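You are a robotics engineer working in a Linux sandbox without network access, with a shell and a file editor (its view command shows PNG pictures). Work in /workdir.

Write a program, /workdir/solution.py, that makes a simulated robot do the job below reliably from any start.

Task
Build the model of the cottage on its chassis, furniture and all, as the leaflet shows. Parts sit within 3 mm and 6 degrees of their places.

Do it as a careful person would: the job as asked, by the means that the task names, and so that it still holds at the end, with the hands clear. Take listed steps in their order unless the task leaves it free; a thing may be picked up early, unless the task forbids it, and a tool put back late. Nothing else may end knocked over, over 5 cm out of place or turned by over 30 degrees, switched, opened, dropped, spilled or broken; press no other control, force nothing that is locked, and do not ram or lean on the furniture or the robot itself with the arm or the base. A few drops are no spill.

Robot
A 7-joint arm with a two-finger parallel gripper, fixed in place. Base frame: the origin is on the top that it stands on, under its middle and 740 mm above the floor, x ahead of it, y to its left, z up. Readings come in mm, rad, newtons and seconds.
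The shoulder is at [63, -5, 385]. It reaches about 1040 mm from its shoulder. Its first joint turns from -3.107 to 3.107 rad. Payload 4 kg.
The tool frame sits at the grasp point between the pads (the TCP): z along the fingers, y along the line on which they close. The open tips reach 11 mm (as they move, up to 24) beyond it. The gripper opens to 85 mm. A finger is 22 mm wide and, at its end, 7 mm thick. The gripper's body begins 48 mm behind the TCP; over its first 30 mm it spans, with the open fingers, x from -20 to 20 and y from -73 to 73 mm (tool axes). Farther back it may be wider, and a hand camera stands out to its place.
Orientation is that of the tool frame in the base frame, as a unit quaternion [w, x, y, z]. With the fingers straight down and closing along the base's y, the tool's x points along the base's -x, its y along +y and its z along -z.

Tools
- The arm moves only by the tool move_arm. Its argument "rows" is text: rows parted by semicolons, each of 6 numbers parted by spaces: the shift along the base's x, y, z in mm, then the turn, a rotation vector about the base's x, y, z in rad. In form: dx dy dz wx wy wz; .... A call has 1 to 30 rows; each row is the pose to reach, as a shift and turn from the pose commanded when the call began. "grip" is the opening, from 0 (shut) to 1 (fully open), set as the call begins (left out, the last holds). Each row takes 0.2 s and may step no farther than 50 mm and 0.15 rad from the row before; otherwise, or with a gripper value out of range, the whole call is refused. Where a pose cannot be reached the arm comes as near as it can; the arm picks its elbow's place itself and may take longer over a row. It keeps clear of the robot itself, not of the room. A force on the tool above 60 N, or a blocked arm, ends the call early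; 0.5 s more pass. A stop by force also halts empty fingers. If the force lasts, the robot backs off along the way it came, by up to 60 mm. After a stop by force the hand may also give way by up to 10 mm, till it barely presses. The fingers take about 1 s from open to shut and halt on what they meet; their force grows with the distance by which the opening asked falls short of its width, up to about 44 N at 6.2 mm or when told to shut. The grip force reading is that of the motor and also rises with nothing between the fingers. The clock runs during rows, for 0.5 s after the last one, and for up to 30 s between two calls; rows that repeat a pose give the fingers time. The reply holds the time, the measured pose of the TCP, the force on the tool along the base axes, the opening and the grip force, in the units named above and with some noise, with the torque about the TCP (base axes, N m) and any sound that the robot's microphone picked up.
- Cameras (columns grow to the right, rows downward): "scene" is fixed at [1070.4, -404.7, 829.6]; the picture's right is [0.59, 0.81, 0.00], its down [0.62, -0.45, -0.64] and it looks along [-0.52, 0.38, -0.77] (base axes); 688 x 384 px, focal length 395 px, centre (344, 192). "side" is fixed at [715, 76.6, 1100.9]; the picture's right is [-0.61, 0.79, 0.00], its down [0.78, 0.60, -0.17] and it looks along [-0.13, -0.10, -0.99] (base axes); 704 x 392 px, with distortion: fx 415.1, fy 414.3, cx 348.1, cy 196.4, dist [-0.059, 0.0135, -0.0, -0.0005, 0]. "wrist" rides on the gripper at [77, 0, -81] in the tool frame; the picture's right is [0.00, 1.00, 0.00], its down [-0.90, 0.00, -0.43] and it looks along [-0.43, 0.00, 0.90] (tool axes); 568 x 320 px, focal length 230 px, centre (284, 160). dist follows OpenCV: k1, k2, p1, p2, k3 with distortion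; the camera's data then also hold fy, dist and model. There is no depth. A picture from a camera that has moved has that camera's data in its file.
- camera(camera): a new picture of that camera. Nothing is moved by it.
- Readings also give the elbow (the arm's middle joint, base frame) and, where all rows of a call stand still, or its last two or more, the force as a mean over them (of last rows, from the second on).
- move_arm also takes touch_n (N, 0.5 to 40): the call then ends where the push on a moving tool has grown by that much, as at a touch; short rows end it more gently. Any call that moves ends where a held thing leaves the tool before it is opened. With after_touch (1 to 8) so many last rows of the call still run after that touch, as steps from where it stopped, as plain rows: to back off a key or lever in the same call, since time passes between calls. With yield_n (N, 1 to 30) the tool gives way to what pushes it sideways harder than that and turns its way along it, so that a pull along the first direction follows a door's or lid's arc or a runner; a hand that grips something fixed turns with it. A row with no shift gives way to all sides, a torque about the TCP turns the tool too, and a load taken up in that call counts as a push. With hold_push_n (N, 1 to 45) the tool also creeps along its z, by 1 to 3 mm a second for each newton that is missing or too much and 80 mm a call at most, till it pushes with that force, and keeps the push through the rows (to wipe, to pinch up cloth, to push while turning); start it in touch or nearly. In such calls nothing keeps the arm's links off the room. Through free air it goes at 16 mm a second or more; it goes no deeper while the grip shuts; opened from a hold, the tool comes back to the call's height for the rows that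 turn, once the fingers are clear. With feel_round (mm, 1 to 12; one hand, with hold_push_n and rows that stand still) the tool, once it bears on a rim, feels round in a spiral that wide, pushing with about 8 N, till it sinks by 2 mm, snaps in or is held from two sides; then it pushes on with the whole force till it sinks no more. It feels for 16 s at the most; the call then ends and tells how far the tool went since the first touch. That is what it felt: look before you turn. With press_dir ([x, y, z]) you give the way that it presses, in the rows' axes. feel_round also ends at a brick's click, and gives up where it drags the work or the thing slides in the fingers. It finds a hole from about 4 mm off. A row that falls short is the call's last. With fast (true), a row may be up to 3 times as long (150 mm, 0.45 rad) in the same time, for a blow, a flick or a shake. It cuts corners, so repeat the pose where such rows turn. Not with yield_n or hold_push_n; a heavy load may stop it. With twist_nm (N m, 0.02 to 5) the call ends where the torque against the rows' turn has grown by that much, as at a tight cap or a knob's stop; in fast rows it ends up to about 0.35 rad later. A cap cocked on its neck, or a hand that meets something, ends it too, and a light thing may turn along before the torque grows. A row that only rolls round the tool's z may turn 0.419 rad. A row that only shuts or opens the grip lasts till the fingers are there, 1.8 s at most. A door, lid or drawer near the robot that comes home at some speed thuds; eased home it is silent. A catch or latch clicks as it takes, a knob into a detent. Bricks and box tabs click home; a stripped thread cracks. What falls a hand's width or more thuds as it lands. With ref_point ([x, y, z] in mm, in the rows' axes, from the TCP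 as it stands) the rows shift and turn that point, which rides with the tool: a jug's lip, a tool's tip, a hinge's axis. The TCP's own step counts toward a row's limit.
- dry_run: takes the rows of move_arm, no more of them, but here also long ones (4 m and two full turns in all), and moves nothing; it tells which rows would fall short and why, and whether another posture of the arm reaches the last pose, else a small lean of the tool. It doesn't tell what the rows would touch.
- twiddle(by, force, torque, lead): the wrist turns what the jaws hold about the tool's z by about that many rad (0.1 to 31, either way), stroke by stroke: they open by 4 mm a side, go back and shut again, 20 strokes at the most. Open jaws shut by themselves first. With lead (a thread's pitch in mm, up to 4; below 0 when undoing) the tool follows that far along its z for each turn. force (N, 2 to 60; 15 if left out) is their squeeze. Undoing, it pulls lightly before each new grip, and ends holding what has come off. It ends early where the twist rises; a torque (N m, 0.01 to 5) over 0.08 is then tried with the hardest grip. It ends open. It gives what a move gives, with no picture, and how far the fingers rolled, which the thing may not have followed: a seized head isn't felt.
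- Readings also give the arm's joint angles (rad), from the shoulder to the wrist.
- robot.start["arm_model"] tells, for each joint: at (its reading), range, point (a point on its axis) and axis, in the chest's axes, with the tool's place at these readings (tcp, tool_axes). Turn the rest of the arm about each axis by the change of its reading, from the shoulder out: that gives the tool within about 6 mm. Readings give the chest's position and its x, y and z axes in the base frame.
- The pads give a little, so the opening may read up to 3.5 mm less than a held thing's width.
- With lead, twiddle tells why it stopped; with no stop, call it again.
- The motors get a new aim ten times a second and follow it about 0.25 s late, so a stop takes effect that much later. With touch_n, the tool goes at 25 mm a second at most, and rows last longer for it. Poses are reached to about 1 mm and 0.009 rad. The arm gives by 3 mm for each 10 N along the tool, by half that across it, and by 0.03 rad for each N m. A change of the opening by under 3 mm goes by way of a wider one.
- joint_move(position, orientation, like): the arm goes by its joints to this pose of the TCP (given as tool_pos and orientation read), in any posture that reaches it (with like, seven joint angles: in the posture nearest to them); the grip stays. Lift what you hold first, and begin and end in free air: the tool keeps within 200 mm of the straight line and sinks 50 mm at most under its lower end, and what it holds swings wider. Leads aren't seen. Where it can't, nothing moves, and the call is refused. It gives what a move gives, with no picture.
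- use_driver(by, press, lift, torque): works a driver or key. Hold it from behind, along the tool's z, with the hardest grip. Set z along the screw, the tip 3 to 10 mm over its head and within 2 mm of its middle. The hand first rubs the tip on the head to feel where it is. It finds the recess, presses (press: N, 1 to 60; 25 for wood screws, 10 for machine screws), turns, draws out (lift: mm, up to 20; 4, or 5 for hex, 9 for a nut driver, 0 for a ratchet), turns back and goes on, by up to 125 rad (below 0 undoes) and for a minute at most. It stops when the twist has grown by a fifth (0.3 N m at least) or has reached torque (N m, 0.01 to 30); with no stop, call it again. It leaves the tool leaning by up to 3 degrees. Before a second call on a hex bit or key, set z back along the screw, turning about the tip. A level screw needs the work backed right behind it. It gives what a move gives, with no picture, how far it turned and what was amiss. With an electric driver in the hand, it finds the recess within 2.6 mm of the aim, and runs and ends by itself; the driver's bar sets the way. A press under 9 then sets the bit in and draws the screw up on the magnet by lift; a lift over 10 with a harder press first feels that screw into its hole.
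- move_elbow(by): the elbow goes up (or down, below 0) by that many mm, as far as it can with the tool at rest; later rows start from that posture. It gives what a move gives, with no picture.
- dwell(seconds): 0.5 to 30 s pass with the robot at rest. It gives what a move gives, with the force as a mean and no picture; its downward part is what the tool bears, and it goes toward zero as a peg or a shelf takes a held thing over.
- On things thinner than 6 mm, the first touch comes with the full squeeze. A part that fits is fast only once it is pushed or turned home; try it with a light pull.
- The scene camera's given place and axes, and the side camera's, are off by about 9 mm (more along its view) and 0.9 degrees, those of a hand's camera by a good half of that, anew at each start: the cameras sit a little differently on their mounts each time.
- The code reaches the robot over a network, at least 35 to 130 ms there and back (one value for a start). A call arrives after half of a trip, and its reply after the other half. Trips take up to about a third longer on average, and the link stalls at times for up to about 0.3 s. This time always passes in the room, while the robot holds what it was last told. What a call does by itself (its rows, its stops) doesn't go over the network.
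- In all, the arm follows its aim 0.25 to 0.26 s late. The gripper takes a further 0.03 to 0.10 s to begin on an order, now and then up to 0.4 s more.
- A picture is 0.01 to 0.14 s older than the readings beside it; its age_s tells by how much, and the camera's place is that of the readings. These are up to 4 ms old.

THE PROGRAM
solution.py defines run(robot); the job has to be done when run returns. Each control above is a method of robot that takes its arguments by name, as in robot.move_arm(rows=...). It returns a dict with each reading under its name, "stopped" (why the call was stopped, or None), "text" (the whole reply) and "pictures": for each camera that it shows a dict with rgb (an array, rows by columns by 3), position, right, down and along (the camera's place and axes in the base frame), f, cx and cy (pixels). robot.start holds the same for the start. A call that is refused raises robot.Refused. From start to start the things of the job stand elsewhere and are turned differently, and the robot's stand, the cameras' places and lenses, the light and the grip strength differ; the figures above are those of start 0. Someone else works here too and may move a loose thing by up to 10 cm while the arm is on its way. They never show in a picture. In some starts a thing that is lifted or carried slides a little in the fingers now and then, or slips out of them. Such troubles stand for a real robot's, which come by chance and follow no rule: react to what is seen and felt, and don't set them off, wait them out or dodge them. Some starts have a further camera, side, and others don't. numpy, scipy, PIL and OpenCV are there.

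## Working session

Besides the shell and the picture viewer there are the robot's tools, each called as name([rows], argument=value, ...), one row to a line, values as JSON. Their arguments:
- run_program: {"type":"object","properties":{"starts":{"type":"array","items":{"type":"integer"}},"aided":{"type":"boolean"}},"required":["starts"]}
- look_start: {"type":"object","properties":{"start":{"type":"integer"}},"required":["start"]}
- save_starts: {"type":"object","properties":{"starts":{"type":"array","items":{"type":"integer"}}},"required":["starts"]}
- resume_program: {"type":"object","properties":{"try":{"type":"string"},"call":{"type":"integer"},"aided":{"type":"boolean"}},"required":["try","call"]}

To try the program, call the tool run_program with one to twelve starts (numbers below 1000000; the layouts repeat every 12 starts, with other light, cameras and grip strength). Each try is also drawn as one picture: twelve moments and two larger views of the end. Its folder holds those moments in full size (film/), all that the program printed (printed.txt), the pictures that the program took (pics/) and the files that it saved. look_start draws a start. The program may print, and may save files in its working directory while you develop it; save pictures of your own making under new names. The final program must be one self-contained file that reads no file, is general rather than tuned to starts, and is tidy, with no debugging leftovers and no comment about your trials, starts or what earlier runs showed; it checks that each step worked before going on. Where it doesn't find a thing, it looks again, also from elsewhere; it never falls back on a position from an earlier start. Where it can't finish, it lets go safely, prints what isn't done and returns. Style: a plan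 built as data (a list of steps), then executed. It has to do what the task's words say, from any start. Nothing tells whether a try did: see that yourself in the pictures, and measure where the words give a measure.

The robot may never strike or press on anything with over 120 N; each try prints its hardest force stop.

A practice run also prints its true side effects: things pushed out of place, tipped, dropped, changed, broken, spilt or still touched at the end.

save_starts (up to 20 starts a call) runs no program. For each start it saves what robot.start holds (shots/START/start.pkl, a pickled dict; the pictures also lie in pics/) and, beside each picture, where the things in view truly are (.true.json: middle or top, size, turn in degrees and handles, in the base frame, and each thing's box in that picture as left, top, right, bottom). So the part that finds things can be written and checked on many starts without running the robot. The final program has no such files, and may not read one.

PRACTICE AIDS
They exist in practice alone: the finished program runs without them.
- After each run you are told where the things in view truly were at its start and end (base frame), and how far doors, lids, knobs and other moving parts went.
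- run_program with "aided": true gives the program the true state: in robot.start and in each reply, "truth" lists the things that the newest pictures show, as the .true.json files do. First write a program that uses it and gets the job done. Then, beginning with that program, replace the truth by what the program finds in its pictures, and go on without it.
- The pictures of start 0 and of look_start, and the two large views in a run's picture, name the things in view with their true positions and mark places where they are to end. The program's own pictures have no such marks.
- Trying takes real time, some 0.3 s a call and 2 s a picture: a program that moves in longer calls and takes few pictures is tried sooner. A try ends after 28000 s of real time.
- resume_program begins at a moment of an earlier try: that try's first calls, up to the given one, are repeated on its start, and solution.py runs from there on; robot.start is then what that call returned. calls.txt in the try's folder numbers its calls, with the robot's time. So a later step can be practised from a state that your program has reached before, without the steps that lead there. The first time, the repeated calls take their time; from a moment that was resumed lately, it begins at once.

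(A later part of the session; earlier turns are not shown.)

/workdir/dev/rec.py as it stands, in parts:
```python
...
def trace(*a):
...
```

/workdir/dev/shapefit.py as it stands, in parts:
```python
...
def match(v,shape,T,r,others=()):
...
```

```bash
cd /workdir; cat src/s4_vision.py; cat dev/h3.py; cat dev/g10.py; cat dev/ed.py
```

```text
# ---------------------------------------------------------------- pictures

def camera_pose(picture):
    axes = np.array([picture["right"], picture["down"], picture["along"]], float).T
    return pose(picture["position"], Rotation.from_matrix(axes).as_matrix())


class Lens:
    """What all pictures of one camera share: how it sits on its mount, and its colour cast."""

    def __init__(self, mount):
        self.mount = mount
        self.cast = np.zeros(3)


class View:
    """A picture with the pose of what carried the camera, and the parts of the robot that were in front of it."""

    def __init__(self, picture, lens, carrier, cover):
        self.lens, self.carrier, self.covers = lens, carrier, []
        self.focal, self.centre = picture["f"], np.array([picture["cx"], picture["cy"]], float)
        self.light = ((np.asarray(picture["rgb"]) / 255.0) ** 2.2).astype(np.float32)
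        self.size = np.array(self.light.shape[1::-1])
        self.free = np.ones(self.light.shape[:2], np.uint8)
        self.cover(cover)

    def cover(self, body):
        self.covers.append(body)
        self.blot(self.free, body)

    @property
    def pose(self):
        return self.carrier @ self.lens.mount

    @property
    def eye(self):
        return self.pose[:3, 3]

    def all_rays(self):
        grid = np.stack(np.meshgrid(*[np.arange(n) + 0.5 for n in self.size]), -1)
        return np.float32(self.rays(grid.reshape(-1, 2)).reshape(*self.free.shape, 3))

    def edge_planes(self):
        """For each pixel: the normal of the plane through the eye and the edge there, and that edge's strength."""
        smooth = cv2.GaussianBlur(np.log(self.light + 0.02), (0, 0), 0.7)
        gx, gy = cv2.Sobel(smooth, -1, 1, 0) / 8, cv2.Sobel(smooth, -1, 0, 1) / 8
        channel = (gx ** 2 + gy ** 2).argmax(2)[..., None]
        gx, gy = [np.take_along_axis(g, channel, 2)[..., 0] for g in (gx, gy)]
        x, y = np.meshgrid(*[(np.arange(n) + 0.5 - c) / self.focal for n, c in zip(self.size, self.centre)])
        power = gx ** 2 + gy ** 2
        return np.float32(unit(np.dstack([gx, gy, -gx * x - gy * y]) @ self.pose[:3, :3].T)), power / (power + 0.07 ** 2)

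    def grain(self):
        """For each pixel: the doubled direction of a level edge there, as long as it is strong, and the sharpness."""
        normals, strength = self.edge_planes()
        steepness = (-self.all_rays()[..., 2]).clip(0)
        return (np.complex64((unit(normals[..., :2]) @ (1, 1j)) ** 2 * strength),
                np.float32((steepness * self.focal / self.eye[2]) ** 2))

    def warp(self, image, plane, cell, size):
        """An image of this view's pixels, as it falls on a grid of cells in the x-y plane of a pose."""
        lens = np.array([[self.focal, 0, self.centre[0] - 0.5], [0, self.focal, self.centre[1] - 0.5], [0, 0, 1]])
        to_picture = lens @ (inverse(self.pose) @ plane)[:3, [0, 1, 3]] * (cell, cell, 1)
        return cv2.warpPerspective(image, to_picture, size, flags=cv2.INTER_LINEAR | cv2.WARP_INVERSE_MAP)

    def pixels(self, points):
        camera = self.pose
        q = (points - camera[:3, 3]) @ camera[:3, :3]
        return q[..., :2] / np.maximum(q[..., 2:], 1.0) * self.focal + self.centre

    def rays(self, uv):
        return unit(np.c_[(uv - self.centre) / self.focal, np.ones(len(uv))]) @ self.pose[:3, :3].T

    def blot(self, mask, body):
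        """Clear the pixels of a mask that a body takes up, and a few around them."""
        for solid in body.shape.solids:
            outline = cv2.convexHull(self.pixels(apply(body.pose, solid.corners)).clip(-9e3, 9e3).astype(np.int32))
            cv2.fillConvexPoly(mask, outline, 0)
            cv2.polylines(mask, [outline], True, 0, 4)

    def inside(self, uv, margin=5):
        return ((uv > margin) & (uv < self.size - margin)).all(-1)

    def shows(self, points):
        uv = self.pixels(points)
        return self.inside(uv) & (lookup(self.free, uv) > 0)


def lookup(image, uv):
    u, v = [np.clip(uv[..., i], 0, image.shape[1 - i] - 1).astype(np.intp) for i in (0, 1)]
    return image[v, u]


@dataclass
class Edges:
    """Points on a shape's edges and where one view shows them, measured across the edge."""
    points: np.ndarray
    found: np.ndarray
    across: np.ndarray
    weight: np.ndarray


def find_edges(view, body, radius, others=()):
    shape, T = body.shape, body.pose
    picked, before, after = shape.clear_edges(body.local(view.eye), view.focal)
    points, tangents = apply(T, shape.points[picked]), shape.tangents[picked] @ T[:3, :3].T
    uv = view.pixels(points)
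    along = view.pixels(points + tangents * shape.spacing / 2) - uv
    keep = view.inside(uv, radius + 3) & (np.linalg.norm(along, axis=1) > 0.6)
    side = np.cross(points - view.eye, tangents) * 2.5 / view.focal
    for other, sign in itertools.product([*view.covers, *others], (1, -1)):
        keep[keep] = ~other.hides(view.eye, (points + sign * side)[keep])
    brighter = ((before == "hole").astype(int) - (after == "hole"))[keep]
    points, uv, along = shape.points[picked][keep], uv[keep], along[keep]
    across = unit(np.c_[-along[:, 1], along[:, 0]])
    if not len(points):
        return Edges(points, uv, across, np.zeros(0))
    offsets = np.arange(-radius - 1.5, radius + 1.51, 0.25)
    grid = uv[:, None] + offsets[:, None] * across[:, None] - 0.5
    profile = np.mean([cv2.remap(view.light, (grid + share * along[:, None]).astype(np.float32), None, cv2.INTER_LINEAR)
                       for share in (-0.7, -0.35, 0, 0.35, 0.7)], axis=0)
    change, offsets = profile[:, 6:] - profile[:, :-6], offsets[3:-3]
    step = np.linalg.norm(change, axis=2) * (change.sum(2) * brighter[:, None] >= 0)
    contrast = step / (np.linalg.norm(profile[:, 6:] + profile[:, :-6], axis=2) / 2 + 0.02)
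    peak = np.zeros(step.shape, bool)
    peak[:, 1:-1] = (step[:, 1:-1] >= step[:, 2:]) & (step[:, 1:-1] > step[:, :-2])
    contrast = np.minimum(contrast, 0.6) * peak
    rows, best = np.arange(len(step)), (contrast * np.exp(-0.8 * (offsets / radius) ** 2)).argmax(1)
    crest = np.clip(step - 0.7 * step[rows, best, None], 0, None) * (np.abs(offsets - offsets[best, None]) < 1.1)
    offset = crest @ offsets / (crest.sum(1) + 1e-9)
    return Edges(points, uv + offset[:, None] * across, across, np.clip((contrast[rows, best] - 0.08) / 0.25, 0, 1))


def misfit(view, edges, T, frame):
    """Pixel errors of the edges, and their rates for a nudge of the body (in a frame) and of the camera."""
    camera = view.pose
    points = apply(T, edges.points)
    q = apply(inverse(camera), points)
    error = ((view.pixels(points) - edges.found) * edges.across).sum(1)
    rate = np.c_[edges.across, -(edges.across * q[:, :2]).sum(1) / q[:, 2]] * view.focal / q[:, 2:]
    turned = rate @ camera[:3, :3].T @ frame[:3, :3]
    return error, np.c_[turned, np.cross(apply(inverse(frame), points), turned)], -np.c_[rate, np.cross(q, rate)]


def robust(error, edges, scale):
    return edges.weight ** 2 / (1 + (error / scale) ** 2) ** 2


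ON_TABLE = (10, 10, 0, 0, 0, 10)


@dataclass
class Fit:
    """A fitted pose, the share of the expected edges that were found there, and how many were expected."""
    pose: np.ndarray
    share: float
    count: int


def fit(views, body, others=(), slack=ON_TABLE, frame=None, radii=(4, 2.5, 1.5)):
    """Move a body onto its edges in the views; slack is how far (mm, degrees) it may be off along a frame's axes."""
    frame = body.pose if frame is None else frame
    spread = np.r_[slack[:3], np.radians(slack[3:])]
    T, moved = body.pose, np.zeros(6)
    for radius in radii:
        edges = [find_edges(view, Body(body.shape, T), radius, others) for view in views]
        for scale in (radius, radius / 2, radius / 3, radius / 3):
            normal, pull = np.eye(6), -moved
            for view, seen in zip(views, edges):
                error, rates, _ = misfit(view, seen, T, frame)
                weighted = (rates * spread).T * robust(error, seen, scale)
                normal, pull = normal + weighted @ (rates * spread), pull - weighted @ error
            moved = moved + np.linalg.solve(normal, pull)
            T = frame @ nudge(moved * spread) @ inverse(frame) @ body.pose
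    hits = np.concatenate([seen.weight * np.exp(-(misfit(view, seen, T, frame)[0] / 0.8) ** 2)
                           for view, seen in zip(views, edges)])
    return Fit(T, hits.sum() / (len(hits) + 5), len(hits))


def calibrate(views, shape, guesses):
    """Fit the camera's mount together with the pose of a body on the table, from a guess of it for each view."""
    lens, T = views[0].lens, flat(*guesses[0][:2, 3], 0, yaw_of(guesses[0]))
    spread = np.r_[100, 100, 0, 0, 0, 1, 10, 10, 10, 0.02, 0.02, 0.02]
    for radius in (2.5, 2.5, 1.5, 1.5):
        edges = [find_edges(view, Body(shape, guess), radius) for view, guess in zip(views, guesses)]
        for scale in (50, 10, 2, 1, 0.5, 0.5):
            normal, pull = np.eye(12), np.zeros(12)
            for view, seen in zip(views, edges):
                error, *rates = misfit(view, seen, T, T)
                rates = np.hstack(rates) * spread
                weighted = rates.T * robust(error, seen, scale)
                normal, pull = normal + weighted @ rates, pull - weighted @ error
            change = np.linalg.solve(normal, pull) * spread
            T, lens.mount = T @ nudge(change[:6]), lens.mount @ nudge(change[6:])
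        guesses = [T] * len(views)
    return fit(views, Body(shape, T), radii=(1.5,))
import pickle,numpy as np,collections
R=sum([pickle.load(open(f'/tmp/h2_{k}.pkl','rb')) for k in (0,1)],[])
def test(label,score,margin,verbose=False):
    fp=collections.Counter(); fn=collections.Counter(); n0=n1=0; L=[]
    for r in R:
        s=[score(*h) for h in r['hs']]; s[0]+=margin; k=int(np.argmax(s)); e=np.linalg.norm(r['err'][k]); nm=r['name'].split()[0] if 'post' in r['name'] else r['name']
        if r['d']==0 and not r['real']:
            n0+=1
            if k and e>2: fp[nm]+=1
        else:
            n1+=1
            if e>3: fn[nm]+=1
            if r['real']: L.append(f"{r['run'][-3:]} {nm} {np.linalg.norm(r['err'][0]):.0f}>{e:.1f}")
    print(label,margin,'FP',sum(fp.values()),'/',n0,dict(fp),'FN',sum(fn.values()),'/',n1,dict(fn)); 
    if verbose: print(L)
def wshare(hit,info,p=2): w=info**p; return (hit@w)/(w.sum()+1e-9+2*w.max(initial=0))
if __name__=='__main__':
  for m in (0.05,0.12,0.2): test('share',lambda s,c,h,i,a:s,m)
  for m in (0.1,0.2,0.3): test('share+info',lambda s,c,h,i,a:s+wshare(h,i),m)
  for m in (0.1,0.2,0.3): test('share+paint',lambda s,c,h,i,a:s+a,m)
  for m in (0.15,0.25,0.35): test('all',lambda s,c,h,i,a:s+a+wshare(h,i),m,True)
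exec(open('/workdir/dev/f2.py').read())
class Rb:
    def __init__(s,start): s.start=start
def ckpts(run):
    out=[]; f=open(f'/workdir/runs/{run}/resume.pkl','rb')
    while True:
        try: out.append(pickle.load(f))
        except EOFError: return out
def table_of(R):
    ck=ckpts(R.name)[0]; th=things_of({'things':{k:v[:2] for k,v in ck['things'].items()}})
    V=[R.view(n) for n in R.cams if R.nleaf<n<=ck['n']]
    for v in V: v.cover(th['leaflet'].whole())
    kit=[b for k,t in th.items() if k not in('robot','leaflet') for b in t.pieces()]
    return Table(Area(R.H,(-650,700),(-450,220)),V,kit,th['robot'].pieces()+th['leaflet'].pieces())
def maker(R,th,name,tab):
    step=STEP[name]; others=[b for t in th.values() for b in t.pieces()]
    arm=Arm(Rb(R.L[0][2])); arm.out_of_bounds=[Body(BEHIND_BENCH,R.H)]
    goals=[Body(step.kind.shape,G) for G in twins(th['chassis'].pose@flat(*step.place),step.kind.symmetry)]
    return lambda part,misses=():Planner(arm,step.kind,part,goals,others,tab,misses)
def play(mk,part,F):
    t0=time.time(); Fi=inverse(F); out=[]
    for _ in range(6):
        P=mk(part); c=P.plan()
        if c:
            out.append(f'w{c.hold.width:.0f} {lean_of(c.hold.grasp(part)):.0f}>{lean_of(c.goal@c.hold.tool):.0f} '+(f'stop z{c.goal[2,2]:.0f}' if c.relay else 'GOAL')+f' {time.time()-t0:.0f}s')
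            if not c.relay: break
            part=Body(part.shape,c.goal); continue
        out.append(f'none {time.time()-t0:.0f}s'); d=P.shove()
        if d is None: out.append('NO SHOVE'); break
        out.append(f'{"draw" if d.bearing else "push"} {(Fi[:3,:3]@d.shift).round()} lean {lean_of(d.start):.0f} at {apply(Fi,d.start[:3,3]+d.start[:3,2]*tip_reach(0)).round()} {time.time()-t0:.0f}s')
        part=Body(part.shape,shifted(part.pose,d.shift))
    return ' | '.join(out)
if __name__=='__main__':
  for run,n in eval(sys.argv[1]):
    c=case(run,n); R=c['R']; part=Body(c['shape'],c['found'].pose); F=c['th']['rack'].pose
    print(run,n,c['name'],apply(inverse(F),part.middle).round(),play(maker(R,c['th'],c['name'],table_of(R)),part,F),flush=True)
def sub(p,*pairs):
    p='/workdir/src/'+p; s=open(p).read()
    for a,b in pairs:
        assert s.count(a)==1,(a,s.count(a)); s=s.replace(a,b)
    open(p,'w').write(s)
```

```bash
cd /workdir; cat src/s5_search.py; cat dev/h2.py; cat dev/f2.py; cat dev/rec.py
```

```text
# ---------------------------------------------------------------- finding things by their paints and outlines

# Middle and spread of each paint in (warmth, greenness, brightness): logarithms, relative to the deck's wood.
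PAINTS = {
    "table": ((-1.15, -0.10, -0.70), (0.15, 0.08, 0.42)),
    "wood": ((-0.02, 0.01, -0.50), (0.18, 0.08, 1.10)),
    "gravel": ((-0.55, -0.02, -0.50), (0.22, 0.08, 0.90)),
    "hole": ((-0.50, -0.10, -3.40), (1.20, 0.40, 1.30)),
    "white": ((-0.97, -0.08, 0.20), (0.18, 0.08, 0.75)),
    "counter": ((0.05, 0.03, -1.70), (0.35, 0.10, 0.60)),
    "blue": ((-2.70, -0.14, -0.90), (0.50, 0.18, 0.80)),
    "brown": ((0.60, -0.05, -1.50), (0.35, 0.10, 1.10)),
    "orange": ((1.30, 0.09, -1.30), (0.40, 0.13, 1.10)),
    "tile": ((-0.24, -0.29, -2.00), (0.35, 0.10, 0.95)),
    "stone": ((-0.83, -0.07, -1.60), (0.28, 0.08, 0.85)),
    "dark": ((-1.10, -0.13, -2.80), (0.35, 0.12, 1.20)),
    "green": ((-0.65, 0.38, -2.00), (0.40, 0.22, 1.00)),
    "lime": ((-0.92, 0.36, -0.55), (0.22, 0.12, 0.80)),
    "beige": ((-0.38, 0.00, -0.10), (0.18, 0.08, 0.80)),
    "cream": ((-0.45, -0.01, -0.20), (0.24, 0.08, 0.85)),
}


def tones(light):
    red, green, blue = np.moveaxis(np.log(light + 0.003), -1, 0)
    return np.stack([red - blue, green - (red + blue) / 2, green], -1)


def balance(views, chassis):
    """Set a camera's colour cast from the bare deck of the porch."""
    points = apply(chassis, lattice(30, 10) * (0.5, 1, 0) + (125, 0, DECK))
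    seen = [lookup(view.light, view.pixels(points[view.shows(points)])) for view in views]
    views[0].lens.cast = np.median(tones(np.vstack(seen)), axis=0)


def lattice(reach, step, axes=np.eye(3)[:2]):
    ticks = np.arange(-reach, reach + 1e-6, step)
    return np.array(list(itertools.product(ticks, ticks))) @ axes


def likeness(view, names):
    """For each of these paints, how much each pixel of a view is like it, from 0 to 1."""
    tone = tones(view.light) - np.float32(view.lens.cast)
    return [np.exp(-0.5 * (((tone - middle) / spread) ** 2).sum(-1))
            for middle, spread in np.float32([PAINTS[name] for name in names])]


class Canvas:
    """A view as evidence for one shape, without the pixels that other bodies take up."""

    def __init__(self, view, shape, others=()):
        self.view = view
        self.names = sorted(set(shape.paints) & set(PAINTS))
        self.layer_of = np.array([self.names.index(paint) if paint in self.names else -1 for paint in shape.paints])
        self.free = view.free.copy()
        for body in others:
            view.blot(self.free, body)
        self.free[[0, -1]] = self.free[:, [0, -1]] = 0

    def layers(self):
        """For each paint, how much more a pixel is like it than like the table; last, how unlike all of them."""
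        table, *likes = likeness(self.view, ["table", *self.names])
        inner = [2 * like / (like + table + 0.15) - 1 for like in likes]
        return np.stack([*inner, -np.max(inner, axis=0)], -1)

    def shows(self, points):
        return lookup(self.free, self.view.pixels(points))

    def judge(self, body):
        """The evidence of the paints on the body and just around it, and the share of it that this view shows."""
        view = self.view
        corners = view.pixels(apply(body.pose, body.shape.corners))
        low, high = corners.min(0).clip(-50, view.size), corners.max(0).clip(0, view.size + 50)
        step = max(np.sqrt(np.prod(high - low) / 400), 1.0)
        grid = np.stack(np.meshgrid(*[np.arange(a - 2.5 * step, b + 2.5 * step, step) for a, b in zip(low, high)]), -1)
        uv = grid.reshape(-1, 2)
        rays = view.rays(uv)
        depth, face = body.shape.cast(body.local(view.eye), rays @ body.pose[:3, :3])
        layer = self.layer_of[face]
        hit = (face >= 0).reshape(grid.shape[:2]).astype(np.uint8)
        rim = (cv2.dilate(hit, np.ones((5, 5), np.uint8)) > hit).ravel()
        layer[rim], depth[rim] = len(self.names), np.linalg.norm(body.middle - view.eye)
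        keep = layer >= 0
        weight = np.bincount(layer[keep])[layer[keep]] ** -0.25
        weight *= self.shows(view.eye + rays[keep] * depth[keep, None]) / max(weight.sum(), 1e-9)
        return lookup(self.layers, uv[keep])[np.arange(len(weight)), layer[keep]] @ weight, weight.sum()


def agreement(canvases, body):
    """How well the paints agree with a body (-1 to 1), and how many times over the views show it."""
    evidence, shown = np.sum([canvas.judge(body) for canvas in canvases] + [(0, 0)], axis=0)
    return evidence / (shown + 0.3), shown


@dataclass
class Area:
    """A rectangle of the table: ranges along the x and y of a pose."""
    frame: np.ndarray
    xs: tuple
    ys: tuple

    def points(self, step, z):
        return apply(self.frame, [(x, y, z) for x in np.arange(*self.xs, step) for y in np.arange(*self.ys, step)])


def around(point, reach):
    return Area(flat(*point[:2]), (-reach, reach), (-reach, reach))


def grain_at_levels(canvases, frame, size, cell, levels):
    """The views' mean edge directions on level planes, in the cells of a grid that starts at the frame."""
    total = np.zeros((len(levels), size[1], size[0], 3), np.float32)
    for canvas in canvases:
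        view = canvas.view
        grain, sharpness = view.grain
        turned = grain * np.complex64(np.exp(-2j * np.radians(yaw_of(frame))))
        layers = np.dstack([turned.real, turned.imag, np.ones_like(sharpness)]) * (sharpness * canvas.free)[..., None]
        layers = cv2.GaussianBlur(layers, (0, 0), max(0.4 * cell * view.focal / view.eye[2], 0.7))
        for plan, z in zip(total, levels):
            plan += view.warp(layers, raised(frame, z), cell, size)
    return np.complex64((total[..., 0] + 1j * total[..., 1]) / (total[..., 2] + 0.1 * np.percentile(total[0, ..., 2], 90) + 1e-6))


def outlines(canvases, shape, rest, area, symmetry, count):
    """The poses in an area where the edges that a resting shape shows from above best follow those in the views."""
    rest = pose(-apply(rest, shape.middle) * (1, 1, 0)) @ rest
    picked = shape.clear_edges(apply(inverse(rest), (0, 0, 1e5)), 2e5)[0]
    points, tangents = apply(rest, shape.points[picked]), shape.tangents[picked] @ rest[:3, :3].T
    heading = unit(tangents[:, :2]) @ (1, 1j)
    lengthwise = (np.abs(heading.real) > np.abs(heading.imag)).astype(int)
    doubled = -heading ** 2 / np.bincount(lengthwise)[lengthwise] / 2
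    radius = np.hypot(points[:, 0], points[:, 1]).max()
    cell = 1.5 + radius / 30
    tier = np.unique(np.round(points[:, 2] / cell / 1.5), return_inverse=True)[1]
    levels = np.bincount(tier, points[:, 2]) / np.bincount(tier)
    half = int(radius / cell) + 1
    frame = area.frame @ pose((area.xs[0] - half * cell, area.ys[0] - half * cell, 0))
    across, down = [int((b - a) / cell) + 1 for a, b in (area.xs, area.ys)]
    size = tuple(fft.next_fast_len(n + 2 * half) for n in (across, down))
    spectra = fft.fft2(grain_at_levels(canvases, frame, size, cell, levels))
    yaws = np.linspace(0, 360 / symmetry, int(4.5 * radius / cell / symmetry) + 1, endpoint=False)
    scores = []
    for yaw in yaws:
        cells = np.round(points @ about("z", yaw)[:2].T / cell)
        in_x, in_y = [np.exp(np.complex64(2j * np.pi * np.outer(at, fft.fftfreq(n)))) for at, n in zip(cells.T, size)]
        in_x *= np.conj(doubled * np.exp(2j * np.radians(yaw)))[:, None]
        product = sum(spectrum * (in_y[tier == k].T @ in_x[tier == k]) for k, spectrum in enumerate(spectra))
        scores.append(fft.ifft2(product).real[half:half + down, half:half + across])
    scores = np.array(scores)
    spread = np.array([cv2.dilate(score, np.ones((5, 5), np.uint8)) for score in scores])
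    peaks = np.argwhere(scores == functools.reduce(np.maximum, (np.roll(spread, by, 0) for by in range(-2, 3))))
    peaks = peaks[np.argsort(-scores[tuple(peaks.T)], kind="stable")[:count]]
    return [(scores[k, j, i], frame @ flat((i + half) * cell, (j + half) * cell, 0, yaws[k]) @ rest) for k, j, i in peaks]


@dataclass
class Find:
    """A pose with how well the paints and the edges agree there, and how much else speaks against it."""
    pose: np.ndarray
    paints: float
    edges: float
    doubt: float = 0.0

    @property
    def score(self):
        return self.paints + self.edges - self.doubt


def best_views(canvases, body, count, spread=2):
    def cost(canvas):
        return np.linalg.norm(canvas.view.eye - body.middle) / (canvas.shows(body.cloud[::5]).mean() + 1e-3)
    ranked = sorted(canvases, key=cost)
    return [canvas for canvas in ranked[:count] if cost(canvas) < spread * cost(ranked[0])]


def settle(canvases, body, others, slack=ON_TABLE, enough=0.7):
    """Fit a roughly placed body to its edges, and rate the result; less, if it is not shown enough times over."""
    fitted = fit([canvas.view for canvas in canvases], body, others, slack, pose(body.middle), (5, 2.5, 1.5))
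    paints, shown = agreement(canvases, Body(body.shape, fitted.pose))
    return Find(fitted.pose, paints, fitted.share * min(shown / enough, 1))


def search(views, shape, area, others=(), symmetry=1):
    """The best matches for a shape that stands upright on the table somewhere in the area."""
    canvases = [Canvas(view, shape, others) for view in views]
    rough = []
    for score, T in outlines(canvases, shape, np.eye(4), area, symmetry, 30):
        body = Body(shape, T)
        if all(body.clearance(other) > -6 for other in others):
            near = best_views(canvases, body, 3)
            rough.append((2 * score + agreement(near, body)[0], near, body))
    finds = [settle(near, body, others) for _, near, body in sorted(rough, key=lambda item: -item[0])[:5]]
    return sorted(finds, key=lambda find: -find.score)


def match_print(view, poses, shifts):
    """Of these poses and shifts of the leaflet, how well its print correlates with the view at best, and where."""
    x, y = [grid.ravel() for grid in np.meshgrid(np.arange(-204, 205, 12.0), np.arange(6, 295, 12.0))]
    model = -sum(dark * np.exp(-(((x - u) / a) ** 2 + ((y - v) / b) ** 2) ** 2) for u, v, a, b, dark in BLOTS)
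    brightness = cv2.GaussianBlur(np.log(view.light[..., 1] + 0.01), (0, 0), 1.5)
    results = []
    for T in poses:
        uv = view.pixels(apply(T @ PAGE, np.c_[x, y, 0 * x]) + shifts[:, None])
        shown = view.inside(uv) & (lookup(view.free, uv) > 0)
        seen, meant = [unit((values - (values * shown).sum(1, keepdims=True) / (shown.sum(1, keepdims=True) + 1e-6)) * shown)
                       for values in (lookup(brightness, uv), model)]
        scores = (seen * meant).sum(1) * np.minimum(shown.mean(1) / 0.7, 1)
        results.append((scores.max(), shifted(T, shifts[scores.argmax()])))
    return max(results, key=lambda result: result[0])
exec(open('/workdir/dev/f2.py').read())
H=pickle.load(open('/tmp/holds.pkl','rb'))
def mk(o):
    lens=Lens(o['mount']); lens.cast=o['cast']; v=wview(o['pic'],lens,o['pos'],o['grip']); v.cover(Body(LEAFLET,o['leaf'])); return v
def hyps(v,part,tool):
    down=unit((np.array([0,0,-1.])@tool[:3,:3])*(1,0,1))@tool[:3,:3].T
    out=[]
    cv=Canvas(v,part.shape)
    for d in (None,0,4,8,12,16,20):
        if d is None: f=fit([v],part,slack=(0.3,0.5,0.3,0.3,0.3,0.3),frame=tool,radii=(2,1.5))
        else: f=fit([v],Body(part.shape,shifted(part.pose,d*down)),slack=(1,0.5,2,0.3,4,0.3),frame=tool,radii=(5,2.5,1.5))
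        b=Body(part.shape,f.pose); e=find_edges(v,b,1.5); err,rates,_=misfit(v,e,f.pose,tool)
        hit=e.weight*np.exp(-(err/0.8)**2); info=np.abs(rates[:,:3]@(down@tool[:3,:3]))
        out.append((f.share,f.count,hit,info,agreement([cv],b)[0],f.pose))
    return out
if __name__=='__main__':
  rng=np.random.default_rng(0); res=[]
  part_=int(sys.argv[1])
  for i,o in enumerate([o for o in H if o['first']]):
    if i%2!=part_: continue
    v=mk(o); shape=STEP[o['name']].kind.shape; tool=v.carrier; T=tool@o['held']
    if T[2,2]<0.98: continue
    real=o['off'] is not None and np.linalg.norm(o['off'])>2
    if real and np.linalg.norm(o['off'][:2])>2 or real and o['off'][2]>0: continue
    for d in ([0] if real else [0,rng.uniform(4,20)]):
        a=rng.uniform(-4,4)*(d>0)
        A=raised(tool@pose(rot=about('y',a))@o['held'],d); true=apply(T,shape.middle)+(o['off'] if real else 0)
        hs=hyps(v,Body(shape,A),tool)
        res.append(dict(name=o['name'],run=o['run'],n=o['n'],d=d,real=real,hs=[h[:5] for h in hs],err=[apply(h[5],shape.middle)-true for h in hs],rot=[gap(h[5],T)[1] for h in hs]))
  pickle.dump(res,open(f'/tmp/h2_{part_}.pkl','wb'))
exec(open("/workdir/dev/fl.py").read().split("if __na"+"me__")[0])
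_R={}
def case(run,n):
    R=_R.get(run) or _R.setdefault(run,Run(run)); st=[s for s in states(run) if s['n']==n][0]
    a=max(int(l.split()[0][1:]) for l in R.lines if (' FALLEN ' in l or ' sight ' in l) and int(l.split()[0][1:])<n)
    th=things_of(st); name=st['step']; found=th.pop(name,None)
    others=[b for t in th.values() for b in t.pieces()]
    ns=[k for k in R.cams if a<k<=n]; V=[R.view(k) for k in ns]
    for v in V: v.cover(th['leaflet'].whole())
    shape=STEP[name].kind.shape; size=np.sort(shape.high-shape.low)
    tr=[t for k in ns for t in (R.L[k][2].get('truth') or []) if np.abs(np.sort(t['size'])-size).max()<7 and (name.split()[0] in t['name'] or 'wall' not in name)]
    return dict(R=R,st=st,th=th,found=found,others=others,V=V,ns=ns,shape=shape,truth=tr[-1] if tr else None,name=name)
def show(c,T=None,views=None,size=330,at=None):
    b=Body(c['shape'],c['found'].pose if T is None else T); r=c['shape'].radius+25
    mid=b.middle if at is None else np.array(at)
    ims=[]
    for k in views or range(min(len(c['V']),9)):
        im=draw(c['V'][k],[b],2,crop=Body(Shape(box(r,r,(-r/2,r/2))),pose(mid)),size=size); cv2.putText(im,str(c['ns'][k]),(3,15),0,.5,(255,255,0),1)
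        ims.append(cv2.copyMakeBorder(im,0,max(size-im.shape[0],0),0,max(size-im.shape[1],0),0)[:size,:size])
    return ims

import pickle, time, os


DROP_CHANCE, MOST_DROPS, SEED = @DROPS@
RESUME = @RESUME@


class Recorder:
    def __init__(self, robot):
        self.robot, self.start, self.Refused = robot, robot.start, robot.Refused
        self.n, self.step = 0, None
        self.fuse, self.drops, self.truth, self.seen = None, 0, [], {}
        self.rng = np.random.default_rng(int(sum(robot.start['joint angles']) * 1e3 + 1e5) + (0 if RESUME else int(robot.start['pictures']['scene']['rgb'].sum())) + SEED)
        odds = np.array([DROP_CHANCE if s.holder == 'rack' else 0.5 if s.holder else 1.0 for s in PLAN]) + 1e-9
        self.chosen = list(self.rng.choice([s.name for s in PLAN], MOST_DROPS, replace=False, p=odds / odds.sum()))
        self.file = open('calls.pkl', 'wb')
        pickle.dump(('start', {}, robot.start), self.file)

    def inject(self, kw):
        """Practice only: open the fingers at a random row of a carry."""
        if 'grip' in kw:
            late = 13 if self.rng.random() < 0.6 else 40
            self.fuse = int(self.rng.integers(4, late)) if kw['grip'] == 0 and self.fresh() and STEP_NOW in self.chosen else None
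            return None
        if self.fuse is None or 'hold_push_n' in kw: return None
        rows = kw['rows'].split(';')
        if self.fuse >= len(rows):
            self.fuse -= len(rows); return None
        k, self.fuse = self.fuse, None
        v = np.array([r.split() for r in rows], float)
        base = v[k - 1] if k else np.zeros(6)
        width = self.last['grip_width']
        if k: self.move_arm(**{**kw, 'rows': ';'.join(rows[:k])}, plain=1)
        rest = [np.r_[r[:3] - base[:3], rotvec(rotation(r[3:]) @ rotation(base[3:]).T)] for r in v[k:k + 2]]
        self.move_arm(rows=';'.join(' '.join(f'{x:.5f}' for x in r) for r in rest), grip=min((width + 4) / 85, 1), plain=1)
        self.drops += 1
        trace('INJECTED', k)
        return {**self.last, 'stopped': 'the held thing left the tool'}

    def fresh(self):
        new, self.step = self.step != STEP_NOW, STEP_NOW
        return new

    def __getattr__(self, name):
        def call(**kw):
            if name == 'move_arm' and not kw.pop('plain', 0) and (r := self.inject(kw)): return r
            self.n += 1
            r = getattr(self.robot, name)(**kw)
            pickle.dump((name, kw, r), self.file); self.file.flush()
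            if 'grip_width' in r: self.last = r
            if r.get('truth'):
                self.truth = r['truth']
                self.seen.update({(t['name'], i if t['name'] == 'porch post' else 0): t for i, t in enumerate(t for t in sorted(self.truth, key=lambda t: t['name'] != 'porch post'))})
            return r
        return call


TRACE = open('trace.txt', 'w')
REC = STEP_NOW = None


def trace(*a):
    global STEP_NOW
    if a[0] == '=====': STEP_NOW = a[1]
    def f(x):
        if isinstance(x, (float, np.floating)): return f'{x:.2f}'
        if isinstance(x, np.ndarray): return '[' + ' '.join(f'{v:.2f}' for v in x.ravel()) + ']'
        return str(x)
    TRACE.write(f'#{REC.n if REC else 0} ' + ' '.join(f(x) for x in a) + '\n'); TRACE.flush()


def six(A, B):
    """A relative to B, in B's axes: mm and degrees."""
    D = inverse(B) @ A
    return np.r_[D[:3, 3], np.degrees(rotvec(D))]


def truth_off(body, frame):
    """Truth's centre (in the frame's axes), yaw and tilt of the nearest like-sized thing, relative to a body."""
    truth = [t for t in (getattr(REC, 'truth', None) or [])] if REC and 'truth' in REC.__dict__ else []
    size = np.sort(body.shape.high - body.shape.low)
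    truth = [t for t in truth if np.abs(np.sort(t['size']) - size).max() < 7]
    if not truth: return '-'
    t = min(truth, key=lambda t: np.linalg.norm(t['centre'] - body.middle))
    return np.r_[(t['centre'] - body.middle) @ frame[:3, :3], (t['yaw'] - yaw_of(body.pose) + 45) % 90 - 45, t['tilt']].round(1)


def watchdog(minutes):
    import signal

    def stop(*_):
        trace('WATCHDOG')
        print('watchdog'); os._exit(3)
    signal.signal(signal.SIGALRM, stop); signal.alarm(int(minutes * 60))


def keep_state(site, name, spot):
    state = {k: (t.pose, {n: b.pose for n, b in t.riders.items()}) for k, t in site.things.items()}
    with open('states.pkl', 'ab') as f:
        pickle.dump(dict(n=REC.n, lost=site.arm.lost, step=name, spot=spot, things=state, truth=REC.truth, table=site.table and vars(site.table)), f)


def give_up(site, step):
    trace('GIVEN UP', step.name); print('GIVEN UP', step.name)
    keep_state(site, step.name, None)
    if site.arm.held: raise Trouble('given up with it in the hand')


def checkpoint(site, step):
    if site.arm.held: return
    things = {k: (t.pose, {n: b.pose for n, b in t.riders.items()}, t.symmetry) for k, t in site.things.items()}
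    arm = site.arm
    with open('resume.pkl', 'ab') as f:
        pickle.dump(dict(n=REC.n, step=step.name, things=things, lost=arm.lost, mount=arm.lens.mount, cast=arm.lens.cast, table=site.table and vars(site.table),
                         least=site.least_height, bounds=[b.pose for b in arm.out_of_bounds], truth=REC.truth), f)
    trace('checkpoint')


def resume(site):
    if not RESUME: return None
    run, n = RESUME
    with open(f'/workdir/runs/{run}/resume.pkl', 'rb') as f:
        while (st := pickle.load(f))['n'] != n: pass
    steps = {s.name: s for s in PLAN}
    fixed = {'robot': ROBOT_STAND, 'chassis': CHASSIS, 'leaflet': LEAFLET, **{h: v[0] for h, v in HOLDERS.items()}}
    site.things = {k: Thing(fixed.get(k) or steps[k].kind.shape, T, sym, {m: Body(steps[m].kind.shape, P) for m, P in riders.items()}) for k, (T, riders, sym) in st['things'].items()}
    arm = site.arm
    site.table = Table.__new__(Table); vars(site.table).update(st['table'])
    arm.lost, arm.lens.mount, arm.lens.cast, site.least_height = st['lost'], st['mount'], st['cast'], st['least']
    arm.out_of_bounds = [Body(BEHIND_BENCH, T) for T in st['bounds']]
    REC.n, REC.last = n, arm.reply
    trace('calibrated', 1.0, site.house.pose[:3, 3], yaw_of(site.house.pose), six(arm.lens.mount, MOUNT))
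    return PLAN[list(steps).index(st['step']):][:RESUME_STEPS]


RESUME_STEPS = @STEPS@
```

```bash
cd /workdir; cat src/s1_math.py src/s2_shapes.py; cp -r src bak/src_0810
```

```text
import collections
import contextlib
import copy
import functools
import heapq
import itertools
from dataclasses import dataclass, field, replace

import cv2
import numpy as np
from scipy import fft, ndimage
from scipy.spatial import ConvexHull
from scipy.spatial.transform import Rotation


class Trouble(Exception):
    """A step did not work out; the message says how."""


class Stuck(Trouble):
    """There is no use in trying the step again as things stand."""


# ---------------------------------------------------------------- poses (4 x 4, mm)

def pose(xyz=(0, 0, 0), rot=None):
    T = np.eye(4)
    T[:3, 3] = xyz
    if rot is not None:
        T[:3, :3] = rot
    return T


def rotation(vector):
    return cv2.Rodrigues(np.asarray(vector, float))[0]


def rotvec(R):
    return Rotation.from_matrix(R[:3, :3]).as_rotvec()


def about(axis, degrees):
    return rotation(np.eye(3)["xyz".index(axis)] * np.radians(degrees))


def flat(x, y, z=0.0, yaw=0.0):
    return pose((x, y, z), about("z", yaw))


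def inverse(T):
    return np.linalg.inv(T)


def apply(T, points):
    return np.asarray(points, float) @ T[:3, :3].T + T[:3, 3]


def shifted(T, by):
    return pose(T[:3, 3] + by, T[:3, :3])


def raised(T, by):
    return shifted(T, (0, 0, by))


def at_height(T, z):
    return raised(T, z - T[2, 3])


def nudge(six):
    return pose(six[:3], rotation(six[3:]))


def yaw_of(T):
    return np.degrees(np.arctan2(T[1, 0], T[0, 0]))


def wrap(degrees):
    return (degrees + 180) % 360 - 180


def gap(A, B):
    """Distance (mm) and angle (degrees) between two poses."""
    return np.linalg.norm(A[:3, 3] - B[:3, 3]), np.degrees(np.linalg.norm(rotvec(A[:3, :3] @ B[:3, :3].T)))


def unit(v):
    return v / (np.linalg.norm(v, axis=-1, keepdims=True) + 1e-12)


# ---------------------------------------------------------------- shapes: unions of convex solids

class Solid:
    """A convex outline in (y, z), anticlockwise, drawn out along x; faces may have paints of their own."""

    def __init__(self, x, outline, paint, **faces):
        outline = np.array(outline, float)
        n = len(outline)
        self.corners = np.array([[end, y, z] for end in x for y, z in outline])
        along = unit(np.roll(outline, -1, 0) - outline)
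        self.normals = np.vstack([np.c_[np.zeros(n), along[:, 1], -along[:, 0]], [[-1, 0, 0], [1, 0, 0]]])
        self.offsets = np.r_[(self.normals[:n] * self.corners[:n]).sum(1), -x[0], x[1]]
        self.edges = [e for i in range(n) for e in ((i, (i + 1) % n), (n + i, n + (i + 1) % n), (i, n + i))]
        sides = {"top": (0, 0, 1), "front": (0, -1, 0), "back": (0, 1, 0)}
        self.paints = [next((faces[k] for k, d in sides.items() if k in faces and normal @ d > 0.7), paint)
                       for normal in self.normals]

    def moved(self, T):
        other = copy.copy(self)
        other.corners, other.normals = apply(T, self.corners), self.normals @ T[:3, :3].T
        other.offsets = self.offsets + other.normals @ T[:3, 3]
        return other


def box(x, y, z, paint="other", **faces):
    x, y = [(-v, v) if np.isscalar(v) else v for v in (x, y)]
    return Solid(x, [(y[0], z[0]), (y[1], z[0]), (y[1], z[1]), (y[0], z[1])], paint, **faces)


def gable(x, half, foot, eave, ridge):
    outline = [(-half, foot), (half, foot), (half, eave), (0, ridge), (-half, eave)]
    return Solid(x, outline, "other", top="tile")


def hollow(x, y, length, width, z, depth=10):
    """A pocket for a part of that length and width; only its mouth shows."""
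    a, b = length / 2 + 0.3, width / 2 + 0.3
    pocket = box((x - a, x + a), (y - b, y + b), (z - depth, z + 0.02), "hole")
    pocket.edges = [edge for edge in pocket.edges if pocket.corners[list(edge), 2].min() > z]
    return pocket


def unseen(solid):
    """A solid that is in the way, but too thin to be told by its edges."""
    solid.edges = []
    return solid


class Shape:
    def __init__(self, *solids, spacing=4.0):
        self.solids = solids
        self.spacing = spacing
        width = max(len(s.offsets) for s in solids)
        picks = [np.minimum(np.arange(width), len(s.offsets) - 1) for s in solids]
        self.normals = np.stack([s.normals[k] for s, k in zip(solids, picks)], 1).astype(np.float32)
        self.offsets = np.stack([s.offsets[k] for s, k in zip(solids, picks)], 1).astype(np.float32)
        self.paints = np.append(np.stack([np.array(s.paints)[k] for s, k in zip(solids, picks)], 1), "outside")
        self.pockets = np.array([set(s.paints) == {"hole"} for s in solids])
        self.corners = np.vstack([s.corners for s in solids])
        self.low, self.high = self.corners.min(0), self.corners.max(0)
        self.middle = (self.low + self.high) / 2
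        self.radius = np.linalg.norm(self.high - self.low) / 2
        first = np.cumsum([0] + [len(s.corners) for s in solids])
        ends, shares = [], []
        for base, solid in zip(first, solids):
            for i, j in solid.edges:
                count = int(np.linalg.norm(solid.corners[i] - solid.corners[j]) / spacing - 0.2)
                ends += [(base + i, base + j)] * count
                shares += [(k + 1) / (count + 1) for k in range(count)]
        self.ends, self.shares = np.array(ends), np.array(shares)[:, None]
        a, b = self.corners[self.ends[:, 0]], self.corners[self.ends[:, 1]]
        self.points, self.tangents = a + (b - a) * self.shares, unit(b - a)
        self.cloud = np.vstack([self.corners, self.points])
        self.inner = np.vstack([s.corners * share + s.corners.mean(0) * (1 - share) for s in solids for share in (0.2, 0.6)])

    def along_normals(self, vectors):
        return (self.normals.reshape(-1, 3) @ np.float32(vectors).T).reshape(*self.offsets.shape, len(vectors))

    def cast(self, eye, rays):
        """Depth and face (-1 for none) that each ray from the eye meets first."""
        rate = self.along_normals(rays) + np.float32(1e-12)
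        t = (self.offsets - self.normals @ np.float32(eye))[..., None] / rate
        entering = np.where(rate < 0, t, -np.inf)
        enter = entering.max(0)
        enter[(enter > np.where(rate > 0, t, np.inf).min(0)) | (enter < 0)] = np.inf
        solid, each = enter.argmin(0), np.arange(len(rays))
        depth = enter[solid, each]
        return depth, np.where(np.isfinite(depth), entering[:, solid, each].argmax(0) * len(self.solids) + solid, -1)

    def distance(self, points):
        """A lower bound on how far each point is outside the shape (below 0: inside)."""
        each = (self.along_normals(points) - self.offsets[..., None]).max(0)
        return np.maximum(each[~self.pockets].min(0), -each[self.pockets].min(0, initial=np.inf))

    def same_face(self, a, b):
        planes = np.vstack([np.c_[self.normals.reshape(-1, 3), self.offsets.ravel() / 10], np.zeros(4)])
        return (self.paints[a] == self.paints[b]) & (np.abs(planes[a] - planes[b]).max(1) < 0.05)

    def clear_edges(self, eye, focal):
        """The edge points that the eye sees with no other edge close by, and the paints on their two sides."""
        reach = np.linalg.norm(self.points - eye, axis=1)
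        rays = (self.points - eye) / reach[:, None]
        seen = np.flatnonzero(self.cast(eye, rays)[0] > reach - 0.3)
        side = unit(np.cross(rays[seen], self.tangents[seen])) / focal
        far_a, near_a, near_b, far_b = [self.cast(eye, rays[seen] + k * side)[1] for k in (-2.2, -0.5, 0.5, 2.2)]
        clear = ~self.same_face(near_a, near_b) & self.same_face(far_a, near_a) & self.same_face(near_b, far_b)
        return seen[clear], self.paints[near_a[clear]], self.paints[near_b[clear]]


@dataclass(eq=False)
class Body:
    """A shape at a pose."""
    shape: Shape
    pose: np.ndarray

    def middle(self):
        return apply(self.pose, self.shape.middle)

    def cloud(self):
        return apply(self.pose, self.shape.cloud)

    def bounds(self):
        corners = apply(self.pose, self.shape.corners)
        return corners.min(0), corners.max(0)

    def local(self, points):
        return (points - self.pose[:3, 3]) @ self.pose[:3, :3]

    def distance(self, points):
        local = self.local(points)
        rough = functools.reduce(np.maximum, np.maximum(self.shape.low - local, local - self.shape.high).T)
        near = rough < 30
        rough[near] = self.shape.distance(local[near])
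        return rough

    def clearance(self, other):
        apart = max(*(self.bounds[0] - other.bounds[1]), *(other.bounds[0] - self.bounds[1]))
        return apart if apart > 30 else min(self.distance(other.cloud).min(), other.distance(self.cloud).min())

    def hides(self, eye, points):
        """Which of the points this body hides from the eye."""
        reach = np.linalg.norm(points - eye, axis=1)
        rays, way = (points - eye) / reach[:, None], self.middle - eye
        hidden = (way @ way - (rays @ way) ** 2 < self.shape.radius ** 2) & (rays @ way - self.shape.radius < reach)
        if hidden.any():
            hidden[hidden] = self.shape.cast(self.local(eye), rays[hidden] @ self.pose[:3, :3])[0] < reach[hidden] - 0.7
        return hidden


@functools.lru_cache(maxsize=8)
def joined(shape, *bodies):
    """A shape together with bodies that are placed in its frame, less the hollows that they fill."""
    kept = [solid for solid, pocket in zip(shape.solids, shape.pockets)
            if not pocket or all(body.distance(solid.corners).max() > 1 for body in bodies)]
    more = [solid.moved(body.pose) for body in bodies for solid in body.shape.solids]
    return Shape(*kept, *more, spacing=5) if more else shape


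def room(movers, bodies):
    """The least clearance between any of the moving bodies and the table or any other body."""
    lowest = min(mover.bounds[0][2] for mover in movers)
    return min([lowest] + [mover.clearance(body) for mover in movers for body in bodies])


def ground(points, bodies):
    """The height of the highest surface under each point."""
    heights = np.arange(0.25, points[:, 2].max(), 0.5)
    columns = points[:, None] * (1, 1, 0) + heights[:, None] * (0, 0, 1)
    solid = np.any([body.distance(columns.reshape(-1, 3)) < 0 for body in bodies], axis=0).reshape(len(points), -1)
    return (solid * (heights + 0.25) * (heights < points[:, 2:])).max(1, initial=0)
```

```bash
cd /workdir; ls runs | tail -45 | tr '\n' ' '; echo; cat > dev/b1.py <<'E'
import glob,re,numpy as np,collections
rows=[]
for f in sorted(glob.glob('/workdir/runs/0[12]*/trace.txt')):
    run=f.split('/')[-2]
    if run<'016': continue
    L=open(f).read().split('\n'); step=''
    for i,l in enumerate(L):
        w=l.split()
        if len(w)>1 and w[1]=='=====': step=' '.join(w[2:-2])
        m=re.match(r'#(\d+) sight (.*?) ([\d.]+) (\d+) 0.00 \[(.*)\]',l)
        if m and float(m[3])<0.47 and int(m[4])>=30 and m[2] in('chassis','rack','post stand'):
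            nxt=[x for x in L[i+1:i+4] if ' sight ' in x or ' locate ' in x][:2]
            print(run,step,m[1],m[2],m[3],m[4],np.round(np.array(m[5].split(),float)[[0,1,5]],1),'|',' '.join(re.sub(r'\[.*','',x.split(' ',1)[1]).replace(m[2],'') for x in nxt))
E
python dev/b1.py | awk '{print}' | cut -c1-150 | tail -70
```

```text
014_start139 014_start140 014_start141 014_start142 014_start143 015_start144 015_start149 016_start144 016_start149 017_start150 017_start151 017_start152 017_start153 017_start154 017_start155 018_start151 018_start152 019_start151 019_start152 020_start156 020_start157 020_start158 020_start159 020_start160 020_start161 020_start162 020_start163 020_start164 020_start165 020_start166 020_start167 021_start0 022_start0 023_start168 023_start169 023_start170 023_start171 023_start172 023_start173 023_start174 023_start175 023_start176 023_start177 023_start178 023_start179 
016_start144 notched wall 235 rack 0.43 316 [ 0.3 -0.1  0.1] | sight chassis 0.87 453 0.00 
016_start144 railing 279 rack 0.37 164 [-0.4  0.2 -0.1] | sight  0.49 148 0.00  locate  0.54 0.75 1.23 
017_start155 porch roof 431 chassis 0.46 483 [0.1 0.1 0. ] | sight  0.48 755 0.00 
017_start155 steps 481 chassis 0.33 787 [ 0.  -0.4  0. ] | sight  0.42 563 0.00 
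017_start155 steps 483 chassis 0.42 563 [ 0.1 -0.4  0.2] | 
019_start151 main roof 477 chassis 0.46 285 [ 0.5  0.3 -0.2] | 
019_start151 steps 493 chassis 0.43 231 [-0.6  0.2  0.1] | sight  0.52 431 0.00 
019_start152 main roof 576 chassis 0.35 243 [ 0.2 -0.5 -0.2] | 
020_start160 sofa 65 chassis 0.27 386 [-3.9  0.6 -0. ] | 
020_start160 sofa 88 chassis 0.28 384 [ 3.1  0.2 -0. ] | 
020_start160 sofa 113 chassis 0.26 380 [ 2.4  1.  -0.1] | sight  0.33 413 0.00 
020_start160 sofa 121 chassis 0.33 413 [2.9 0.2 0.4] | 
020_start160 entrance wall 325 rack 0.39 471 [ 0.8  2.  -0.1] | sight  0.78 624 0.00  sight  0.65 471 0.00 
020_start160 end wall 353 rack 0.30 476 [ 0.4 -2.8 -0.1] | sight  0.41 567 0.00  locate  0.27 0.51 0.21 
020_start160 end wall 355 rack 0.41 567 [-3.  -0.8 -0.3] | locate  0.27 0.51 0.21  locate  0.17 0.45 0.21 
020_start160 end wall 405 rack 0.31 498 [-3.   0.3 -0.1] | sight  0.71 501 0.00  sight  0.71 471 0.00 
020_start160 partition 477 rack 0.38 358 [0.  2.  0.2] | sight  0.47 400 0.00  locate  0.27 0.53 0.23 
020_start161 steps 632 chassis 0.42 95 [ 1.   0.7 -0.7] | sight  0.63 329 0.00 
020_start166 main roof 677 chassis 0.42 222 [-1.   0.2 -0.3] | 
020_start166 steps 692 chassis 0.45 228 [-0.2  0.6  0. ] | sight  0.54 472 0.00 
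023_start170 main roof 521 chassis 0.31 30 [ 0.3 -0.6  0. ] | sight  0.40 284 0.00 
023_start170 main roof 529 chassis 0.40 284 [ 0.   0.6 -0.3] | 
023_start170 steps 545 chassis 0.41 229 [0.4 0.1 0. ] | sight  0.43 407 0.00 
023_start170 steps 553 chassis 0.43 407 [-0.1 -0.  -0.1] | 
023_start170 chimney 621 chassis 0.36 172 [ 0.2  0.9 -0. ] | 
023_start170 chimney 648 chassis 0.36 169 [-0.1  0.  -0.1] | sight  0.45 215 0.00 
023_start170 chimney 656 chassis 0.45 215 [ 0.5 -0.  -0.1] | 
023_start171 main roof 883 chassis 0.45 36 [ 0.1 -2.1  0.8] | sight  0.50 310 0.00 
023_start172 chimney 603 chassis 0.45 446 [1.3 0.3 0.1] | sight  0.42 446 0.00 
023_start172 chimney 606 chassis 0.42 446 [ 0.1  0.4 -0.2] | sight  0.45 430 0.00 
023_start172 chimney 614 chassis 0.45 430 [ 0.9 -0.1  0. ] | 
023_start173 main roof 529 chassis 0.45 188 [ 0.5  0.2 -0. ] | 
023_start176 chimney 604 chassis 0.44 187 [1.2 0.8 0.2] | sight  0.45 181 0.00 
023_start176 chimney 607 chassis 0.45 181 [-0.2 -0.1  0. ] | sight  0.55 222 0.00 
023_start177 steps 832 chassis 0.46 284 [0.6 0.  0. ] | sight  0.50 514 0.00 
023_start178 main roof 828 chassis 0.43 245 [ 0.9 -0.1 -0. ] | 
023_start179 long wall 319 chassis 0.43 277 [ 0.3 -0.2  0. ] | sight  0.51 468 0.00 
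023_start179 post 2 445 post stand 0.44 164 [ 0.2  0.3 -0. ] | 
023_start179 steps 782 chassis 0.41 231 [-0.  0. -0.] | sight  0.41 411 0.00 
023_start179 steps 790 chassis 0.41 411 [-0.8 -0.1 -0. ] | 
023_start179 chimney 968 chassis 0.41 465 [-0.3 -0.5  0. ] | 
```

```bash
cd /workdir; cat dev/fl.py | head -60; grep -h "locate chassis" runs/023*/trace.txt runs/020*/trace.txt | cut -c1-90 | head -40
```

```text
exec(open('/workdir/dev/data.py').read())
def states(run):
    out=[]
    try: f=open(f'/workdir/runs/{run}/states.pkl','rb')
    except FileNotFoundError: return out
    while True:
        try: out.append(pickle.load(f))
        except EOFError: return out
STEP={s.name:s for s in PLAN}
def things_of(st):
    out={}
    for k,(T,riders) in st['things'].items():
        shape={'robot':ROBOT_STAND,'chassis':CHASSIS,'leaflet':LEAFLET,**{h:v[0] for h,v in HOLDERS.items()}}.get(k) or STEP[k].kind.shape
        out[k]=Thing(shape,T,1,{n:Body(STEP[n].kind.shape,P) for n,P in riders.items()})
    return out
def cases(pattern):
    for d in sorted(glob.glob(f'/workdir/runs/{pattern}*')):
        run=d.split('/')[-1]; S=states(run)
        if not S: continue
        R=Run(run); falls=[int(l.split()[0][1:]) for l in R.lines if ' FALLEN ' in l]; sur=[int(l.split()[0][1:]) for l in R.lines if ' surveyed ' in l]
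        for st in S:
            a=max(n for n in falls if n<st['n']); b=max(n for n in sur if n<=st['n'])
            yield R,st,[n for n in R.cams if a<n<=b],[n for n in R.cams if b<n<=st['n']]
if __name__=='__main__':
    ims=[]
    for R,st,ring,close in cases(sys.argv[1]):
        t=st['truth']; print(len(ims),R.name,st['step'],st['spot'].round(),t and (t['centre'],t['tilt'],t['foot_top_z']),len(ring),len(close))
        v=R.view((close or ring)[0]); im=rgb(v)[:,84:484].copy(); cv2.putText(im,f'{len(ims)} {st["step"]}',(3,15),0,.6,(255,255,0),2); ims.append(im)
    save('/tmp/a.png',mosaic(ims,5))
#644 locate chassis 0.26 0.53 0.23 [439.63 -97.27 0.00] 137.19 10
#644 locate chassis 0.26 0.53 0.23 [439.63 -97.28 0.00] 137.19 10
#644 locate chassis 0.26 0.53 0.23 [439.62 -97.27 0.00] 137.19 10
#644 locate chassis 0.26 0.53 0.23 [439.62 -97.28 0.00] 137.19 10
#85 locate chassis 0.32 0.75 0.27 [293.96 343.89 0.00] 95.04 10
#108 locate chassis 0.33 0.70 0.26 [293.95 344.21 0.00] 95.05 10
```

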